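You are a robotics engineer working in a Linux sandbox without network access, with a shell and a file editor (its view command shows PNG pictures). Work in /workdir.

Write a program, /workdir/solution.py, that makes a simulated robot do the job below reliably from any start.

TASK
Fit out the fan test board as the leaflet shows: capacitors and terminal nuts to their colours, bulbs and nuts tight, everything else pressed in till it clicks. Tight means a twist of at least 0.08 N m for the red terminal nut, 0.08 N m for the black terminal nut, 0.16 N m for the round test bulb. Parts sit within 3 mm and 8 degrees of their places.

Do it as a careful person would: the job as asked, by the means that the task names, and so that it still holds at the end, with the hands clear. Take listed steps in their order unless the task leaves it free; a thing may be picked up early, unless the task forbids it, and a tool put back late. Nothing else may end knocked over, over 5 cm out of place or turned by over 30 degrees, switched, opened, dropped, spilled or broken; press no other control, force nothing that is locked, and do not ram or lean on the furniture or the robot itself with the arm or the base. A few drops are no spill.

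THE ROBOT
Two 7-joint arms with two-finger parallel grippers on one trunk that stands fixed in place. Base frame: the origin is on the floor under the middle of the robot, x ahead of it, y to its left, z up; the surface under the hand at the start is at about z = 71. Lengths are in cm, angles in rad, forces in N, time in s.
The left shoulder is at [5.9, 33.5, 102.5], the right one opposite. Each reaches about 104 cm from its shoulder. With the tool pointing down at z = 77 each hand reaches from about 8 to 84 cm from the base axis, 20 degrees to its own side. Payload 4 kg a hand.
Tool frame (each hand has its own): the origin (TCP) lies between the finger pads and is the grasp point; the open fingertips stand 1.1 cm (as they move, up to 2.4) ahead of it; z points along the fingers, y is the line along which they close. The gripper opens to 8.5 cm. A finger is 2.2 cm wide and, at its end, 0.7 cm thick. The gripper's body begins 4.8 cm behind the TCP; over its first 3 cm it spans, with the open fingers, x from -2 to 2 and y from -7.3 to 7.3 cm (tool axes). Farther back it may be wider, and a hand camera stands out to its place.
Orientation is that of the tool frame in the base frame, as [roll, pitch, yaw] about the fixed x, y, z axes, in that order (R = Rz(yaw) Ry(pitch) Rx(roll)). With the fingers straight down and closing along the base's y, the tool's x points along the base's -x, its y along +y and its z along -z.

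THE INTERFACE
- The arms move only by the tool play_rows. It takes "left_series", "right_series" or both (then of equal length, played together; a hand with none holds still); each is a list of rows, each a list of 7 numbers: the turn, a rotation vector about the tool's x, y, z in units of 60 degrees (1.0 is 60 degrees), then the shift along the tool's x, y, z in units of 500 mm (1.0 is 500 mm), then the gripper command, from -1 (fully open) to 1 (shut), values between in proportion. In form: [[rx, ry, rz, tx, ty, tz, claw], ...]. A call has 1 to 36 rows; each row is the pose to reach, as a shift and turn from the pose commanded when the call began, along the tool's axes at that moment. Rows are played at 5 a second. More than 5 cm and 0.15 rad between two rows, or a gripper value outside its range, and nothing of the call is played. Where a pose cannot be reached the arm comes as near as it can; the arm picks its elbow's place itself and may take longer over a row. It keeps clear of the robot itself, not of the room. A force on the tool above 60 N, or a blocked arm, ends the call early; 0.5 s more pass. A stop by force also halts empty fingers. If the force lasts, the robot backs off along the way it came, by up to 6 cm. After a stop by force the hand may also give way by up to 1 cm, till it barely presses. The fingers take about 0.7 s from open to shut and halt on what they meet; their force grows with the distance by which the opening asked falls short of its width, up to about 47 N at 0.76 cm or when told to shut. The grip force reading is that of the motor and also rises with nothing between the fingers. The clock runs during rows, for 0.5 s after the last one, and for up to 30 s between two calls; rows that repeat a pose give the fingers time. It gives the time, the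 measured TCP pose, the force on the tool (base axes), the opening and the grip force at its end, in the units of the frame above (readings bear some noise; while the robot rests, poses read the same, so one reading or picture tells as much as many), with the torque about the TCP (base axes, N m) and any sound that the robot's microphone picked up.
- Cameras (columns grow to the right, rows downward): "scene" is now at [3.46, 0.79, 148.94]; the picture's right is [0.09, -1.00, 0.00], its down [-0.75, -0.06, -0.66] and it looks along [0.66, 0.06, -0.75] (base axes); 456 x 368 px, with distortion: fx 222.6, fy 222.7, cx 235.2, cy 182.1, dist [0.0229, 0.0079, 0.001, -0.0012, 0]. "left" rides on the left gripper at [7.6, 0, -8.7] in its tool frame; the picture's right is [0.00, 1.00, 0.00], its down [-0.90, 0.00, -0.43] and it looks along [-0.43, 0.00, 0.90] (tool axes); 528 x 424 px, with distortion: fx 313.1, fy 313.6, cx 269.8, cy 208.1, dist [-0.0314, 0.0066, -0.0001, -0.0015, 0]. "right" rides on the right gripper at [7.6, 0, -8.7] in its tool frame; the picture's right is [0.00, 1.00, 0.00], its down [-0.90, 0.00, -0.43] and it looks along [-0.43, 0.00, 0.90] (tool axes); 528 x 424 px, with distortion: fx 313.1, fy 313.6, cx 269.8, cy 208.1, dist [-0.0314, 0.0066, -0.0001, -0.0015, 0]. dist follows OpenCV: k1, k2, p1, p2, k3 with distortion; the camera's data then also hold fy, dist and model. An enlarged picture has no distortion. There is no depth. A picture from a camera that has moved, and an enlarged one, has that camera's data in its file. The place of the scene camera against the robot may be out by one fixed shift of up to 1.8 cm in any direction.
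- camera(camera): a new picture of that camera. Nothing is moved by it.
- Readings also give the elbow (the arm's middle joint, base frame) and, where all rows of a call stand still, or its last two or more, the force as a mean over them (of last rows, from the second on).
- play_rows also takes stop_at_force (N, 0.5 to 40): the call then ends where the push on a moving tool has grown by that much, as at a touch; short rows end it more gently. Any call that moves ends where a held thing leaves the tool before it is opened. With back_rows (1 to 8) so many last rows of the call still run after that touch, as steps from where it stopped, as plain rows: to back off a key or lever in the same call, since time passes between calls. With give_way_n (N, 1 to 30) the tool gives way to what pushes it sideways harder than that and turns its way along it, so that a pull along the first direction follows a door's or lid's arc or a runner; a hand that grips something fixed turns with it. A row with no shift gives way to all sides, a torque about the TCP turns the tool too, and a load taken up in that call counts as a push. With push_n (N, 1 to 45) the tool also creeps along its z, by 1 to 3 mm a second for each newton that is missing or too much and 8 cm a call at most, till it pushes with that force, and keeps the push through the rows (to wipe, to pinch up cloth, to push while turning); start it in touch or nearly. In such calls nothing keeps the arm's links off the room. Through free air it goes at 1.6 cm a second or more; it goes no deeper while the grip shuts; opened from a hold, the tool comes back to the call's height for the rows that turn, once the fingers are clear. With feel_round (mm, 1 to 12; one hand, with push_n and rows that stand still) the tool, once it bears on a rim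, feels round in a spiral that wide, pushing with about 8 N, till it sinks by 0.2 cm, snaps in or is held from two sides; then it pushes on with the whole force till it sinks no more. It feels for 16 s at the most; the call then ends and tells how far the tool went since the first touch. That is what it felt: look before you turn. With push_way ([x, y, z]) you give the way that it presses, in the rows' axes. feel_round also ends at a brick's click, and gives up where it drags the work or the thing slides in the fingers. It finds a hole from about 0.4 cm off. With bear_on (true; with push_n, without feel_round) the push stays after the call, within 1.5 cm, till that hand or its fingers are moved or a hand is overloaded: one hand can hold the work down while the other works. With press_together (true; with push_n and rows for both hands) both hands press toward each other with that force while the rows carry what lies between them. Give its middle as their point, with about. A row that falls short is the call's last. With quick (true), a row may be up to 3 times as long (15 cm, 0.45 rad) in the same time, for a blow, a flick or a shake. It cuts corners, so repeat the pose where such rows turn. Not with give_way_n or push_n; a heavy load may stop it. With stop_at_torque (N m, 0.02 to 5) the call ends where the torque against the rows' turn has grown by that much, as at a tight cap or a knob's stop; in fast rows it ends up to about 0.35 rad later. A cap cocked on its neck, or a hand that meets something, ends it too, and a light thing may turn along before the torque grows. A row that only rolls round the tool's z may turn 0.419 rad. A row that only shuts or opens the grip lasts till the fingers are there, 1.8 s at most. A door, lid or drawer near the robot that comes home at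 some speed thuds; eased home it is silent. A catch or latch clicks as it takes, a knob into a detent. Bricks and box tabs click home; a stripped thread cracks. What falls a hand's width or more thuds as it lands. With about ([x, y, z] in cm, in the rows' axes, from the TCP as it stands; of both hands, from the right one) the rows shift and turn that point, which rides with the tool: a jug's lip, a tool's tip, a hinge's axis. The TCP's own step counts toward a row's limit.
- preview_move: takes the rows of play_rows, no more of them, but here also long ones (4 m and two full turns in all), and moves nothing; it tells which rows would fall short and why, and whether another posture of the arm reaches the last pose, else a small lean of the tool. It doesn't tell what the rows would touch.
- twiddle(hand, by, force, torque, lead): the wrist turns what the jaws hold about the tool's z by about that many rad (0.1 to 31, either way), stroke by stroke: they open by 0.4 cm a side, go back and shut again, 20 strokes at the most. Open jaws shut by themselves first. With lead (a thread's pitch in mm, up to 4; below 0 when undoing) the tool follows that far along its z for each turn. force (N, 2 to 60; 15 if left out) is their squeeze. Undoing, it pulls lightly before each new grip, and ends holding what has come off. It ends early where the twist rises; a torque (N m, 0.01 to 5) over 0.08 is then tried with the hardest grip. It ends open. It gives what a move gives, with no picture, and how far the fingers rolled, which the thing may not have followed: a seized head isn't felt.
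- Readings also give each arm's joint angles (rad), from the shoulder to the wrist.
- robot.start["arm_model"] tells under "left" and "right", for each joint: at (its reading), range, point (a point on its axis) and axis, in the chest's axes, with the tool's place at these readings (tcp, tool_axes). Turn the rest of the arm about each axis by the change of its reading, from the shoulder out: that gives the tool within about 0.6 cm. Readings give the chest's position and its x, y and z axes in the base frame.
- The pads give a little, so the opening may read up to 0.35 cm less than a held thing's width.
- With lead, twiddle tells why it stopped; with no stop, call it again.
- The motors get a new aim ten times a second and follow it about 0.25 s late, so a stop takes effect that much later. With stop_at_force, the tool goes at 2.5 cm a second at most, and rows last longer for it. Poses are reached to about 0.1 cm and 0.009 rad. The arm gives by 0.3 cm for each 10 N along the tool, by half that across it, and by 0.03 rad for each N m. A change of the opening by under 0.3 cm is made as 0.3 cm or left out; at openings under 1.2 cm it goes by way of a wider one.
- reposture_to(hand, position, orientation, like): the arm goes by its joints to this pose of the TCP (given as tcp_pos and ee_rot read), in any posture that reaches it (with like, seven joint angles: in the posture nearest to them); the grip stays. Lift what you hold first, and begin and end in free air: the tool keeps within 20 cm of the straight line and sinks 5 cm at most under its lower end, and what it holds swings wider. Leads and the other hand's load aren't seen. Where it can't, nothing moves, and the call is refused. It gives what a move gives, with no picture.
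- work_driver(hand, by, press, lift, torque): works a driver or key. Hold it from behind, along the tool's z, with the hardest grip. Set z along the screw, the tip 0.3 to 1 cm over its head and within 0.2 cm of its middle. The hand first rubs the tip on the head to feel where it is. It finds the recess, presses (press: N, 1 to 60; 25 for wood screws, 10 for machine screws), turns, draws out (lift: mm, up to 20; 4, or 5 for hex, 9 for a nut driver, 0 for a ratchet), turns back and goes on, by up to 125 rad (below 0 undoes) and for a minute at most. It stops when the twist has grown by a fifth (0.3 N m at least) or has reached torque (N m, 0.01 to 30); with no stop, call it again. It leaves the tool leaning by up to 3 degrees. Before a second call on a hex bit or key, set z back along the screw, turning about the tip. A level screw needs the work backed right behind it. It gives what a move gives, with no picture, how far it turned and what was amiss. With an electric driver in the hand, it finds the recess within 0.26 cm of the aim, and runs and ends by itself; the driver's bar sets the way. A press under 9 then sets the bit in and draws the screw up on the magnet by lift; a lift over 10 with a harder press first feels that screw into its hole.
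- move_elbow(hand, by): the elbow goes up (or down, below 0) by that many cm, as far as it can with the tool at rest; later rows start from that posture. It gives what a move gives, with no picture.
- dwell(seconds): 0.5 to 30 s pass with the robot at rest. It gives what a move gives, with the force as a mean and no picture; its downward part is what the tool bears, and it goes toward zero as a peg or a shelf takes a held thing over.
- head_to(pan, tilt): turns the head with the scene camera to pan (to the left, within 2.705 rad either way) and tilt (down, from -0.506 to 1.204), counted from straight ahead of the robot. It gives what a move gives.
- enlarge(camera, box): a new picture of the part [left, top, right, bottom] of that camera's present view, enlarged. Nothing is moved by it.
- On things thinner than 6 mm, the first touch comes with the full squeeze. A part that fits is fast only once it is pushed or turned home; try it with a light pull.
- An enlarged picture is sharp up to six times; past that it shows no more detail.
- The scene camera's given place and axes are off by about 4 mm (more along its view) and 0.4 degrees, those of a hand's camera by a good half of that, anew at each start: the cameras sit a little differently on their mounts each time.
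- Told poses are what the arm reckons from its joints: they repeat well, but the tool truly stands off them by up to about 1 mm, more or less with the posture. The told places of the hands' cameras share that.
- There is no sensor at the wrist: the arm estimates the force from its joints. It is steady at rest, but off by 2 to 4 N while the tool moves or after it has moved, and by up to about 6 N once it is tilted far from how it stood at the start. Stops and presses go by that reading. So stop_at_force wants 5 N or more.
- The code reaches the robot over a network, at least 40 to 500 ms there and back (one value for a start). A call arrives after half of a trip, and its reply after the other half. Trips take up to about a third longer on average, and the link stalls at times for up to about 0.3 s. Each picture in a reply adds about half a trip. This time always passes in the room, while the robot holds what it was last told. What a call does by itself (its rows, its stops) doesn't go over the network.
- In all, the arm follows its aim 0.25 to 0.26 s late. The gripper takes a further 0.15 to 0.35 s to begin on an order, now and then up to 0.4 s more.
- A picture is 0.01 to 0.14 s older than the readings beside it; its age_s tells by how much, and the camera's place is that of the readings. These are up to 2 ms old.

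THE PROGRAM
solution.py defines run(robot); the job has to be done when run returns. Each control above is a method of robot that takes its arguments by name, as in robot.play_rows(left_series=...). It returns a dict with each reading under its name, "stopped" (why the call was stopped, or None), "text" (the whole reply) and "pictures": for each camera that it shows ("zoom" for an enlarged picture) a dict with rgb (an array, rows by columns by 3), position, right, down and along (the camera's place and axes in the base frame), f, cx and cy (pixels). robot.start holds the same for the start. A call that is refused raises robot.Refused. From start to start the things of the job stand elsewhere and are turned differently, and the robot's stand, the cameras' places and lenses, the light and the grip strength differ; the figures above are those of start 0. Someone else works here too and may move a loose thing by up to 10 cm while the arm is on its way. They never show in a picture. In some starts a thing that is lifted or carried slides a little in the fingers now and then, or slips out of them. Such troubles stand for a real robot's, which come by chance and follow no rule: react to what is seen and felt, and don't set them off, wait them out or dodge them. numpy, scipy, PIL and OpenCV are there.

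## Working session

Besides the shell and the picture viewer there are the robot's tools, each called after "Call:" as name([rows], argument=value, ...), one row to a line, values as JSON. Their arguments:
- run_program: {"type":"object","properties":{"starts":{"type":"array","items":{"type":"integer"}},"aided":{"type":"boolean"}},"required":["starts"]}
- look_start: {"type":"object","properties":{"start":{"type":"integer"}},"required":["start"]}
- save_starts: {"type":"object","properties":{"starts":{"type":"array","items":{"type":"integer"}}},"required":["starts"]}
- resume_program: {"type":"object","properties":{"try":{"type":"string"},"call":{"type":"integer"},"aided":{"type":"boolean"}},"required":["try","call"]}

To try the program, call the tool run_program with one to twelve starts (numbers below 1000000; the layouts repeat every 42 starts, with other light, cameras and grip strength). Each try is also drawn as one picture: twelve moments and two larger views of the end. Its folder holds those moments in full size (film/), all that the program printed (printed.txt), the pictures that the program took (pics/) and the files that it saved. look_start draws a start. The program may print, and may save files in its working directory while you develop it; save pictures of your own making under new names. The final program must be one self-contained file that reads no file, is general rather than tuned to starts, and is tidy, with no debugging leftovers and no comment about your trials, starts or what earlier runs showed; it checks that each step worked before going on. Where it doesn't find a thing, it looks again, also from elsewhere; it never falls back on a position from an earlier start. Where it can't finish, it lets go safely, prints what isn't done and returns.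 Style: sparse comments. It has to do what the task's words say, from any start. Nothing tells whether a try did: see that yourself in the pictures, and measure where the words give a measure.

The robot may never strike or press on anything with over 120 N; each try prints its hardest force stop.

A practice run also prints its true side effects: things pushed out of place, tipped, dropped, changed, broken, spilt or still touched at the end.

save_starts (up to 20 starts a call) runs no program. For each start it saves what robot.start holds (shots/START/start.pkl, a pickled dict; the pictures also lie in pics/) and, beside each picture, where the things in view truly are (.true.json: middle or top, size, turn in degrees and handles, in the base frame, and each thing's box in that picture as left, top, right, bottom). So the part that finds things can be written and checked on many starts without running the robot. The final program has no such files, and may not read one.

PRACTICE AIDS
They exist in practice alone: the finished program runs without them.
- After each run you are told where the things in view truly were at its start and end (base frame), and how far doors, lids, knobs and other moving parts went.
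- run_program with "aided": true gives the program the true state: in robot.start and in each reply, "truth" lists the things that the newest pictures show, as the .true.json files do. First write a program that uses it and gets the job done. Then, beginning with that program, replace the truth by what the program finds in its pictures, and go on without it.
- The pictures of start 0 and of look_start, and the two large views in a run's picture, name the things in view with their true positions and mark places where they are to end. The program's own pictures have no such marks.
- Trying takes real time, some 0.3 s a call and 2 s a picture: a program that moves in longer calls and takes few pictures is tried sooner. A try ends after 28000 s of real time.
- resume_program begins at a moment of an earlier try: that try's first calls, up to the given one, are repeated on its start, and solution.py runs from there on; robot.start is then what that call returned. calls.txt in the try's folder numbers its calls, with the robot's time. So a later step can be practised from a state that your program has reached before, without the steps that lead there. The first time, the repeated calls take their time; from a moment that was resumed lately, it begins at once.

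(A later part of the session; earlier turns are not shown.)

```bash
cd /workdir && ls -la . dev tmp | head -120 && wc -l dev/*.py
```

```text
.:
total 64
drwxr-xr-x 10 agent agent  4096 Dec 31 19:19 .
drwxr-xr-x 22 root  root   4096 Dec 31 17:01 ..
drwxr-xr-x  2 agent agent  4096 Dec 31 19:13 __pycache__
drwxr-xr-x  2 agent agent  4096 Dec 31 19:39 data
drwxr-xr-x  2 agent agent  4096 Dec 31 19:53 dev
drwxr-xr-x  2 agent agent  4096 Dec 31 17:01 pics
drwxr-xr-x 35 agent agent  4096 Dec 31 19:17 runs
drwxr-xr-x 22 agent agent  4096 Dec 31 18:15 shots
-rw-r--r--  1 agent agent 18060 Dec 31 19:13 solution.py
drwxr-xr-x  3 agent agent  4096 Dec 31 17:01 start0
drwxr-xr-x  2 agent agent  4096 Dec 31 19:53 tmp

dev:
total 116
drwxr-xr-x  2 agent agent  4096 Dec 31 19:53 .
drwxr-xr-x 10 agent agent  4096 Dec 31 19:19 ..
-rw-r--r--  1 agent agent 12409 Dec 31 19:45 a_geom.py
-rw-r--r--  1 agent agent  7991 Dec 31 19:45 b_models.py
-rw-r--r--  1 agent agent 15491 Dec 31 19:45 c_vision.py
-rw-r--r--  1 agent agent  3349 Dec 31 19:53 d_arm.py
-rw-r--r--  1 agent agent   378 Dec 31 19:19 ds.py
-rw-r--r--  1 agent agent  6188 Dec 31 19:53 e_bench.py
-rw-r--r--  1 agent agent 19767 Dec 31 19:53 f_plan.py
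-rw-r--r--  1 agent agent  2673 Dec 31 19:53 lib.py
-rw-r--r--  1 agent agent  4645 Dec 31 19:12 measure.py
-rw-r--r--  1 agent agent  2746 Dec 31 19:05 mini.py
-rwxr-xr-x  1 agent agent   142 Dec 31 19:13 mk.sh
-rw-r--r--  1 agent agent   788 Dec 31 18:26 mont.py
-rw-r--r--  1 agent agent   634 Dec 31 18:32 ortho.py
-rw-r--r--  1 agent agent   393 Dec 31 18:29 zm.py

tmp:
total 6152
drwxr-xr-x  2 agent agent    4096 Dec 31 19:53 .
drwxr-xr-x 10 agent agent    4096 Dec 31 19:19 ..
-rw-r--r--  1 agent agent 3122104 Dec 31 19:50 a.png
-rw-r--r--  1 agent agent 2737045 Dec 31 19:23 b.png
-rw-r--r--  1 agent agent    1142 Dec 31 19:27 col.py
-rw-r--r--  1 agent agent    3983 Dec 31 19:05 exp.py
-rw-r--r--  1 agent agent    1973 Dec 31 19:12 hand.py
-rw-r--r--  1 agent agent    2077 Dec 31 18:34 mb.py
-rw-r--r--  1 agent agent    1813 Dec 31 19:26 mh.py
-rw-r--r--  1 agent agent    4570 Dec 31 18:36 mp.py
-rw-r--r--  1 agent agent    2427 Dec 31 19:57 o1.txt
-rw-r--r--  1 agent agent    2459 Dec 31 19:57 o2.txt
-rw-r--r--  1 agent agent  343736 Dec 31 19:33 res.pkl
-rw-r--r--  1 agent agent    3744 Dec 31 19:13 surv.py
-rw-r--r--  1 agent agent     542 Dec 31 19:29 t1.py
-rw-r--r--  1 agent agent    1739 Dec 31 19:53 t10.py
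-rw-r--r--  1 agent agent    2107 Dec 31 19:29 t2.py
-rw-r--r--  1 agent agent    2066 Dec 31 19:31 t3.py
-rw-r--r--  1 agent agent    1848 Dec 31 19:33 t4.py
-rw-r--r--  1 agent agent    1738 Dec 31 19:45 t5.py
-rw-r--r--  1 agent agent    1122 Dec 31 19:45 t6.py
-rw-r--r--  1 agent agent    1408 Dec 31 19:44 t7.py
-rw-r--r--  1 agent agent     545 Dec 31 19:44 t8.py
-rw-r--r--  1 agent agent     385 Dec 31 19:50 t9.py
  276 dev/a_geom.py
  169 dev/b_models.py
  298 dev/c_vision.py
   68 dev/d_arm.py
    7 dev/ds.py
  133 dev/e_bench.py
  361 dev/f_plan.py
   38 dev/lib.py
   84 dev/measure.py
   47 dev/mini.py
   14 dev/mont.py
   13 dev/ortho.py
   10 dev/zm.py
 1518 total
```

```bash
cd /workdir && cat dev/a_geom.py dev/b_models.py
```

```text
"""Fits out the fan test board: finds the parts with the hand cameras, turns them upright and seats them."""
import functools
import itertools

import cv2
import numpy as np
from scipy.spatial import ConvexHull
from scipy.spatial.transform import Rotation

DEG = np.pi / 180
EX, EY, EZ = np.eye(3)

# Log ratios red to green and green to blue, their spreads, and the range of brightness.
PALETTE = {"any": (0, 0, 99, 99, 0, 999), "white": (0.04, 0.04, 0.06, 0.08, 105, 999),
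           "cream": (0.1, 0.22, 0.08, 0.09, 70, 999), "black": (0.07, 0.04, 0.12, 0.15, 0, 95),
           "red": (1.15, 0.25, 0.33, 0.25, 0, 999), "yellow": (0.23, 1.2, 0.12, 0.33, 40, 999),
           "blue": (-0.42, -0.43, 0.22, 0.2, 0, 999), "green": (-0.52, 0.45, 0.22, 0.2, 0, 999),
           "brass": (0.25, 0.78, 0.13, 0.25, 0, 999), "steel": (0.06, 0.05, 0.13, 0.15, 45, 999),
           "brown": (0.5, 0.4, 0.12, 0.18, 0, 130), "plate": (-0.045, -0.04, 0.05, 0.05, 70, 210),
           "mat": (0.25, 0.37, 0.07, 0.1, 45, 180), "dark": (0.1, 0.12, 0.2, 0.3, 0, 85)}
COLOURS = list(PALETTE)


# ---------------------------------------------------------------- poses

def unit(v):
    v = np.asarray(v, float)
    return v / (np.linalg.norm(v, axis=-1, keepdims=True) + 1e-12)


def turn(v):
    return Rotation.from_rotvec(v).as_matrix()


def about(axis, a):
    return turn(np.multiply.outer(np.asarray(a, float), axis))


def yaws(step, span=360):
    return about(EZ, np.arange(0, span, step) * DEG)


def rotvec(R):
    return Rotation.from_matrix(R).as_rotvec()


def angle(a, b):
    return float(np.arccos(np.clip(unit(a) @ unit(b), -1, 1)))


def swing(a, b):
    """The shortest rotation that takes direction a to direction b."""
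    return turn(unit(np.cross(a, b)) * angle(a, b))


def pose(R=None, p=(0, 0, 0)):
    R = np.eye(3) if R is None else np.asarray(R)
    p = np.asarray(p, float)
    T = np.zeros(np.broadcast_shapes(R.shape[:-2], p.shape[:-1]) + (4, 4))
    T[..., :3, :3], T[..., :3, 3], T[..., 3, 3] = R, p, 1
    return T


def shift(x=0.0, y=0.0, z=0.0):
    return pose(None, (x, y, z))


def moved(T, d):
    return pose(T[:3, :3], T[:3, 3] + d)


def inv(T):
    Rt = np.swapaxes(T[..., :3, :3], -1, -2)
    return pose(Rt, -(Rt @ T[..., :3, 3:])[..., 0])


def apply(T, P):
    return P @ np.swapaxes(T[..., :3, :3], -1, -2) + (T[:3, 3] if T.ndim == 2 else T[..., None, :3, 3])


def frame(z, y):
    z = unit(z)
    y = unit(y - z * (z @ y))
    return np.stack([np.cross(y, z), y, z], 1)


def gap(A, B):
    return float(np.linalg.norm(A[:3, 3] - B[:3, 3])), float(np.linalg.norm(rotvec(A[:3, :3].T @ B[:3, :3])))


def between(A, B, t):
    return pose(A[:3, :3] @ turn(rotvec(A[:3, :3].T @ B[:3, :3]) * t), A[:3, 3] + (B[:3, 3] - A[:3, 3]) * t)


def spaced(length, step, least=1):
    n = max(least, int(round(length / step + 0.013)))
    return (np.arange(n) + 0.5) / n


# ---------------------------------------------------------------- shapes

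class Shape:
    """A rigid thing made of convex pieces, with the edges and the coloured skin that a camera sees of it."""

    def __init__(self, step=0.22):
        self.step = step
        self.hulls, self.corners, self.edge_rows, self.limb_rows, self.skin_rows = [], [], [], [], []
        self.globe = None

    def _hull(self, V):
        planes = ConvexHull(V).equations
        self.hulls.append(planes[np.unique(planes.round(4), axis=0, return_index=True)[1]])
        self.corners.append(np.asarray(V))

    def _edges(self, P, T, n1, n2, colour, radius=0.0, flat=False):
        rows = np.zeros((len(P), 15))
        for k, v in enumerate((P, T, n1, n2)):
            rows[:, 3 * k:3 * k + 3] = v
        rows[:, 12:] = radius, flat, COLOURS.index(colour)
        self.edge_rows.append(rows)

    def _skin(self, P, n, colour, weight=1):
        rows = np.zeros((len(P), 8))
        rows[:, :3], rows[:, 3:6], rows[:, 6:] = P, n, (COLOURS.index(colour), weight)
        self.skin_rows.append(rows)

    def line(self, a, b, n1, n2, colour, radius=0.0, flat=False):
        a, b = np.asarray(a, float), np.asarray(b, float)
        t = spaced(np.linalg.norm(b - a), self.step)[:, None]
        self._edges(a + (b - a) * t, unit(b - a), n1, n2, colour, radius, flat)

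    def block(self, size, centre, colour, radius=0.0, R=np.eye(3), edges=True):
        half, centre = np.array(size) / 2, np.asarray(centre, float)
        signs = np.array(list(itertools.product((-1, 1), repeat=3)))
        bevels = np.eye(3) if radius else [0]
        self._hull(centre + np.concatenate([signs * (half - radius + radius * b) for b in bevels]) @ R.T)
        if not edges:
            return self
        core = R * (half - radius)
        for i, j, k in ((0, 1, 2), (1, 2, 0), (2, 0, 1)):
            for a, b in itertools.product((-1, 1), repeat=2):
                mid = centre + a * core[:, j] + b * core[:, k]
                self.line(mid - core[:, i], mid + core[:, i], a * R[:, j], b * R[:, k], colour, radius)
            u, v = (2 * spaced(size[m], 2.2 * self.step) - 1 for m in (j, k))
            patch = np.array([s * core[:, j] + t * core[:, k] for s in u for t in v])
            for a in (-1, 1):
                self._skin(centre + a * half[i] * R[:, i] + patch, a * R[:, i], colour)
        return self

    def _round(self, r, step):
        phi = 2 * np.pi * spaced(2 * np.pi * r, step, 8)
        return np.stack([np.cos(phi), np.sin(phi), 0 * phi], 1)

    def lathe(self, profile, colour, at=(0, 0), hull=True, bare=()):
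        """A solid of revolution; the profile lists (radius, height) from the bottom up."""
        at = np.array([*at, 0.0])
        pts = np.array([(0, profile[0][1]), *profile, (0, profile[-1][1])], float)
        d = np.diff(pts, axis=0)
        normals = unit(np.stack([d[:, 1], -d[:, 0]], 1))
        if hull:
            self._hull(np.concatenate([at + self._round(1, 0.39) * r + z * EZ for r, z in profile]))
        for k, (nr, nz) in enumerate(normals):
            length = np.linalg.norm(d[k])
            if k and pts[k, 0] > 0.1 and normals[k - 1] @ normals[k] < 0.9:
                e = self._round(pts[k, 0], self.step)
                self._edges(at + e * pts[k, 0] + pts[k, 1] * EZ, np.cross(EZ, e),
                            e * normals[k - 1, 0] + EZ * normals[k - 1, 1], e * nr + EZ * nz, colour)
            if length < 0.05:
                continue
            if nr > 0.05:
                for r, z in pts[k] + d[k] * spaced(length, self.step)[:, None]:
                    self.limb_rows += [[*at[:2], r, z, nr, nz, side, COLOURS.index(colour)] for side in (-1, 1)]
            if k not in bare and length > 0.25:
                for r, z in pts[k] + d[k] * spaced(length, 2.2 * self.step)[:, None]:
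                    e = self._round(r, 2.2 * self.step)
                    self._skin(at + e * r + z * EZ, e * nr + EZ * nz, colour)
        return self

    def ball(self, r, z, colour):
        k = np.arange(160) + 0.5
        up, phi = 1 - k / 80, k * np.pi * (3 - 5 ** 0.5)
        n = np.stack([np.sqrt(1 - up ** 2) * np.cos(phi), np.sqrt(1 - up ** 2) * np.sin(phi), up], 1)
        self._hull(n * r + z * EZ)
        self._skin(n * r + z * EZ, n, colour)
        self.globe = (r, z * EZ, COLOURS.index(colour))
        return self

    def disc(self, r, z, colour, at=(0, 0), up=1, weight=0, rim=True):
        """A round patch or the mouth of a hole on a level face; weight is how much its colour counts."""
        e, at = self._round(r, self.step), np.array([*at, z])
        if rim:
            self._edges(at + e * r, np.cross(up * EZ, e), up * EZ, up * EZ, colour, flat=True)
        if weight:
            self._skin(at + self._round(r / 2, self.step) * r / 2, up * EZ, colour, weight)
        return self

    def window(self, size, centre, colour, corner=0.0, grain=0.0):
        """A rectangular patch or the mouth of a slot on a level face; grain spaces its skin."""
        half = np.array([*size, 0.0]) / 2
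        for out in (EX, EY, -EX, -EY):
            mid, along = centre + half * out, (half - corner) * np.cross(EZ, out)
            self.line(mid - along, mid + along, EZ, EZ, colour, flat=True)
        if grain:
            patch = itertools.product(2 * spaced(size[0], grain) - 1, 2 * spaced(size[1], grain) - 1, [0])
            self._skin(centre + half * np.array(list(patch)), EZ, colour)
        return self

    def finish(self):
        def outside(P):
            return ~np.any([(P @ h[:, :3].T + h[:, 3]).max(1) < -0.01 for h in self.hulls], 0)

        def stack(rows, n):
            return np.vstack([np.zeros((0, n))] + [np.atleast_2d(r) for r in rows])

        e, s = stack(self.edge_rows, 15), stack(self.skin_rows, 8)
        self.edges = e[outside(e[:, :3] + unit(e[:, 6:9] + e[:, 9:12]) * (e[:, 12:13] + 0.05))]
        self.skin = s[outside(s[:, :3] + s[:, 3:6] * 0.05)]
        self.limbs = stack(self.limb_rows, 8)
        self.points = np.concatenate(self.corners)
        self.low, self.high = self.points.min(0), self.points.max(0)
        self.middle = (self.low + self.high) / 2
        self.reach = np.linalg.norm(self.points - self.middle, axis=1).max()
        self.centres = np.array([V.mean(0) for V in self.corners])
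        self.radii = np.array([np.linalg.norm(V - V.mean(0), axis=1).max() for V in self.corners])
        return self

    def hides(self, P, eye, margin=0.03):
        """Which points lie behind or inside the shape, seen from eye; a negative margin grows the shape."""
        hidden, ray, to = np.zeros(len(P), bool), eye - P, eye - self.centres
        near = (to ** 2).sum(1) - (unit(ray) @ to.T) ** 2 < (self.radii + abs(margin)) ** 2
        for k in np.nonzero(near.any(0))[0]:
            h, i = self.hulls[k], near[:, k]
            d, v = P[i] @ h[:, :3].T + h[:, 3] + margin, ray[i] @ h[:, :3].T
            t = -d / np.where(np.abs(v) < 1e-9, 1e-9, v)
            hidden[i] |= np.where(v < 0, t, 0).max(1).clip(0) < np.where(v >= 0, t, 1).min(1).clip(None, 1)
        return hidden

    def distance(self, P):
        return np.min([(P @ h[:, :3].T + h[:, 3]).max(-1) for h in self.hulls], 0)

    def contour(self, eye, every=1):
        """Per eye: edge points, their outward normals across the view, their role and their colour.

        The role is 0 for unseen, 1 for a crease, 2 for a mark and 3 for the outline."""
        eye = eye[..., None, :]
        e, m = self.edges[::every], self.limbs[(np.arange(len(self.limbs)) // 2) % every == 0]
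        ray = unit(eye - e[:, :3])
        s1, s2 = (ray * e[:, 6:9]).sum(-1), (ray * e[:, 9:12]).sum(-1)
        rim = (s1 > 0) != (s2 > 0)
        role = np.where(rim, 3, np.where(np.minimum(s1, s2) > 0.12, 1 + e[:, 13], 0))
        out = unit(np.where(rim, np.abs(s2), 1)[..., None] * e[:, 6:9]
                   + np.where(rim, np.abs(s1), 1)[..., None] * e[:, 9:12])
        across = np.cross(e[:, 3:6], ray)
        role = np.where((across ** 2).sum(-1) > 0.08, role, 0)
        across = unit(across) * np.where(((across * out).sum(-1) < 0) & (e[:, 13] == 0), -1, 1)[..., None]
        d = eye[..., :2] - m[:, :2]
        rho = np.linalg.norm(d, axis=-1) + 1e-9
        c = (m[:, 2] - m[:, 5] / m[:, 4] * (eye[..., 2] - m[:, 3])) / rho
        phi = np.arctan2(d[..., 1], d[..., 0]) + m[:, 6] * np.arccos(c.clip(-1, 1))
        cos, sin = np.cos(phi), np.sin(phi)
        limb = np.stack([m[:, 0] + m[:, 2] * cos, m[:, 1] + m[:, 2] * sin, m[:, 3] + 0 * cos], -1)
        normal = np.stack([m[:, 4] * cos, m[:, 4] * sin, m[:, 5] + 0 * cos], -1)
        found = [(e[:, :3] + out * e[:, 12:13], across, role, e[:, 14]),
                 (limb, normal, np.where(np.abs(c) < 0.995, 3, 0), m[:, 7])]
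        if self.globe:
            r, centre, colour = self.globe
            ray, ring = unit(eye - centre), self._round(r, self.step * every)
            side = unit(np.cross(ray, [0.013, 0.007, 1]))
            s = r / np.linalg.norm(eye - centre, axis=-1, keepdims=True)
            normal = (ring[:, :1] * side + ring[:, 1:2] * np.cross(ray, side)) * np.sqrt(1 - s * s) + ray * s
            limb = centre + r * normal
            found.append((limb, normal, np.where(normal[..., 2] > -0.75, 3, 0), np.full(len(ring), colour)))
        P, M, role, colour = zip(*found)
        return (np.concatenate(P, -2), np.concatenate(M, -2),
                np.concatenate(role, -1).astype(int), np.concatenate(colour).astype(int))



# ---------------------------------------------------------------- the things of the job

ROW = 7.2
BAYS = -0.4 - 4.3 * np.arange(4)
FUSE_BAYS = 4.6 + 4.2 * np.arange(3)
SOCKETS = (5.5, 12.2)
RING_COLOURS = ("white", "yellow", "blue", "green")
BOARD_HEIGHT, MAT_HEIGHT = 4.5, 0.8


def board_shape():
    """Origin in the middle of the plate's top, x away from the robot."""
    s = Shape(0.3).block((22, 32, BOARD_HEIGHT), (0, 0, -BOARD_HEIGHT / 2), "any", edges=False)
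    s.window((22, 32), (0, 0, 0), "plate", 0.6, 2.0).window((4.02, 4.42), (0, 11.2, 0), "brown", 0.1, 1.2)
    s.disc(0.6, 0.01, "any", (0, 5)).disc(0.9, 0.01, "any", (0, 5))
    for y, colour in zip(BAYS, RING_COLOURS):
        s.window((4.02, 2.22), (0, y, 0), "brown", 0.1, 1.1)
        s.lathe([(1.5, 0), (1.5, 1.4)], colour, (ROW, y), bare=(0, 2)).disc(1.22, 1.4, "any", (ROW, y))
    for y, x in itertools.product(BAYS[:2], (-0.95, 0.95)):
        s.disc(0.19, 0.01, "any", (x - ROW, y)).disc(0.41, 0.01, "brass", (x - ROW, y))
    for y, colour in zip(BAYS[2:], ("red", "black")):
        s.lathe([(1.1, 0), (1.1, 0.65)], colour, (-ROW, y)).lathe([(0.3, 0.65), (0.3, 2.1)], "brass", (-ROW, y))
    for y in FUSE_BAYS:
        s.block((5.2, 2.4, 1.4), (-ROW, y, 0.7), "any", edges=False)
        s.window((5.2, 2.4), (-ROW, y, 1.4), "white", 0.4, 1.2)
    for y in SOCKETS:
        s.lathe([(2.7, 0), (2.7, 0.4)], "white", (ROW, y)).lathe([(1.9, 0.4), (1.9, 2.95)], "white", (ROW, y), bare=(2,))
        s.disc(1.47, 2.95, "any", (ROW, y))
    return s.finish()


def rocker_shape():
    s = Shape().block((4.0, 2.2, 2.6), (0, 0, 1.3), "white", 0.06)
    for k in (-1, 1):
        s.block((1.5, 1.6, 0.6), (0.8 * k, 0, 2.7), "white", R=turn(-0.13 * k * EY))
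    return s.finish()


def regulator_shape():
    s = Shape().block((4.0, 4.4, 2.6), (0, 0, 1.3), "cream", 0.06)
    return s.lathe([(0.3, 2.6), (0.3, 3.8)], "steel").finish()


def knob_shape():
    s = Shape(0.18).lathe([(1.3, 0), (1.24, 1.6), (1.04, 1.8)], "black", bare=(3,))
    return s.disc(0.79, 1.8, "white", weight=3).finish()


def lens_shape():
    s = Shape(0.14).lathe([(0.5, 0), (0.6, 0.1), (0.6, 1.0)], "black")
    return s.lathe([(0.85, 1.0), (0.85, 2.0), (0.62, 2.45), (0.1, 2.6)], "red").finish()


def capacitor_shape(colour):
    s = Shape().lathe([(1.2, 0), (1.2, 4.4), (1.0, 4.6)], colour, bare=(0, 3))
    return s.disc(0.98, 4.6, "dark", weight=8).disc(0.98, 0, colour, up=-1, weight=8, rim=False).finish()


def fuse_shape():
    s = Shape(0.2).block((4.6, 2.0, 1.4), (0, 0, 0.7), "white", 0.3).block((3.4, 1.2, 1.6), (0, 0, 1.6), "white", 0.3)
    for x in (-1.4, 1.4):
        s.block((0.8, 0.12, 1.3), (x, 0, -0.45), "brass")
    return s.finish()


def link_shape():
    s = Shape(0.18).block((3.2, 1.4, 2.2), (0, 0, 1.1), "black", 0.25)
    for x in (-0.95, 0.95):
        s.lathe([(0.08, -1.3), (0.19, -1.1), (0.19, 0.1)], "brass", (x, 0))
    return s.finish()


def nut_shape(colour):
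    s = Shape(0.18).lathe([(1.22, 0), (1.22, 1.6)], colour)
    return s.disc(0.3, 1.6, "any").disc(0.3, 0, "any", up=-1).finish()


def bulb_shape():
    s = Shape(0.3).lathe([(0.6, 0), (1.3, 0.5), (1.3, 2.3)], "steel").lathe([(1.3, 2.3), (1.65, 4.0)], "white")
    return s.ball(2.25, 5.35, "white").finish()


MAT_SIZE = (27.0, 25.5)
HOLDERS = {"lens": [(-7.5, -7.5)], "fuse": [(0.5, -8), (0.5, 0), (0.5, 8)], "link": [(-8, 3.5), (-8, 9.5)],
           "bulb": [(9.5, -5), (9.5, 5)]}


def mat_shape(side):
    """Origin in the middle of the top; the holders stand on it."""
    s = Shape(0.4).block((*MAT_SIZE, MAT_HEIGHT), (0, 0, -MAT_HEIGHT / 2), "any", edges=False)
    s.window(MAT_SIZE, (0, 0, 0), "mat", 0.3, 2.5)
    if side == "right":
        return s.block((2.6, 2.6, 1.05), (*HOLDERS["lens"][0], 0.525), "brown", 0.1).finish()
    for (x, y), (dx, length) in itertools.product(HOLDERS["fuse"], ((-2.12, 0.4), (0, 1.6), (2.12, 0.4))):
        s.block((length, 1.6, 1.3), (x + dx, y, 0.65), "brown", 0.08)
    for at in HOLDERS["link"]:
        s.block((3.4, 1.6, 1.3), (*at, 0.65), "brown", 0.1)
    for at in HOLDERS["bulb"]:
        s.lathe([(1.97, 0), (1.97, 2.0)], "brown", at, bare=(0, 2))
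    return s.finish()


def fingertip(opening):
    """How far the fingertips stand ahead of the TCP."""
    return 1.08 + 0.95 * (np.sqrt(5.715 ** 2 - (opening / 2 - 0.49) ** 2) - 4.3)


def hand_boxes(opening):
    """The gripper as boxes (size, centre, axes) in the tool frame, the fingers first."""
    def bar(a, b, width, thickness):
        a, b = np.array([0, *a]), np.array([0, *b])
        return (width, thickness, np.linalg.norm(b - a) + 0.6 * thickness), (a + b) / 2, frame(b - a, np.cross(b - a, EX))

    h, t, crank, level = opening / 2, fingertip(opening), (8.5 - opening) / 8.5 * 0.8 - 0.12, np.eye(3)
    boxes = []
    for s in (-1, 1):
        heel, knee = (s * (h + 2.57), t - 5.1), (s * (3.06 + 3.17 * np.cos(crank)), 3.17 * np.sin(crank) - 8.36)
        boxes += [((2.2, 0.75, 3.75), (0, s * (h + 0.375), t - 1.875), level),
                  ((1.4, 0.6, 3.95), (0, s * (h + 1.0), t - 2.325), level),
                  bar((s * (h + 0.9), t - 4.2), heel, 2.7, 1.5), bar((s * (h + 0.8), t - 4.5), (s * 1.32, -7.76), 3.9, 1.2),
                  bar(heel, knee, 2.7, 1.4), bar(knee, (s * 3.06, -8.36), 2.0, 1.4)]
    boxes += [((4.0, 7.5, 4), (0, 0, -8.6), level), ((7.2, 7.2, 5), (0, 0, -11.4), level),
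              ((8.4, 8.4, 16), (0, 0, -22), level), ((2.6, 2.6, 2.6), (8.2, 0, -9.9), turn(-0.445 * EY)),
              ((4.6, 1.2, 1.0), (5.4, 0, -11.6), turn(-0.5 * EY)), ((4.4, 9.2, 2.6), (6, 0, -15.4), level),
              ((2.2, 3.6, 3.8), (-4.9, 0, -10), level)]
    return [tuple(np.array(v, float) for v in box) for box in boxes]


@functools.lru_cache(None)
def hand_shape(opening):
    s = Shape()
    for size, centre, R in hand_boxes(opening)[:13]:
        s.block(size, centre, "any", R=R, edges=False)
    return s.finish()


UPRIGHT, ON_SIDE, ON_END, UPSIDE_DOWN = np.eye(3), turn(90 * DEG * EX), turn(90 * DEG * EY), turn(180 * DEG * EX)


class Kind:
    """A sort of part, with the ways it may lie: the usual ones and those after a fall."""

    def __init__(self, name, shape, colour, is_round, usual, fallen, in_holder=None):
        self.name, self.shape, self.colour, self.round = name, shape, COLOURS.index(colour), is_round
        self.family = name.split()[-1]
        self.usual, self.rests, self.in_holder = usual, usual + fallen, in_holder
        self.twins = pose(yaws(15 if is_round else 180))
        inside = np.stack(np.meshgrid(*[np.arange(a + 0.1, b, 0.25) for a, b in zip(shape.low, shape.high)]), -1)
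        self.core = inside[shape.distance(inside) < -0.2]

    def differ(self, A, B):
        """The shift and the turn between two poses, leaving out what makes no difference to the part."""
        turned = angle(A[:3, 2], B[:3, 2]) if self.round else min(gap(A @ S, B)[1] for S in self.twins)
        return np.linalg.norm(apply(A, self.shape.middle) - apply(B, self.shape.middle)), turned


KINDS = {k.name: k for k in [
    Kind("rocker", rocker_shape(), "white", False, [UPRIGHT, ON_SIDE], [ON_END, UPSIDE_DOWN]),
    Kind("regulator", regulator_shape(), "cream", False, [UPRIGHT], [ON_SIDE, ON_END, turn(148 * DEG * EX)]),
    Kind("knob", knob_shape(), "black", True, [UPRIGHT], [ON_SIDE, UPSIDE_DOWN]),
    Kind("lens", lens_shape(), "red", True, [ON_SIDE], [UPRIGHT], 0.05),
    *[Kind(c + " capacitor", capacitor_shape(c), c, True, [ON_SIDE, UPRIGHT], [UPSIDE_DOWN]) for c in RING_COLOURS],
    Kind("fuse", fuse_shape(), "white", False, [ON_SIDE], [ON_END, UPSIDE_DOWN, turn(48 * DEG * EX)], 1.3),
    Kind("link", link_shape(), "black", False, [ON_SIDE], [ON_END, UPSIDE_DOWN], 1.3),
    *[Kind(c + " nut", nut_shape(c), c, True, [UPRIGHT], [ON_SIDE]) for c in ("red", "black")],
    Kind("bulb", bulb_shape(), "white", True, [turn(79 * DEG * EX)], [], 0.1)]}
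BOARD, MATS = board_shape(), {side: mat_shape(side) for side in ("right", "left")}
```

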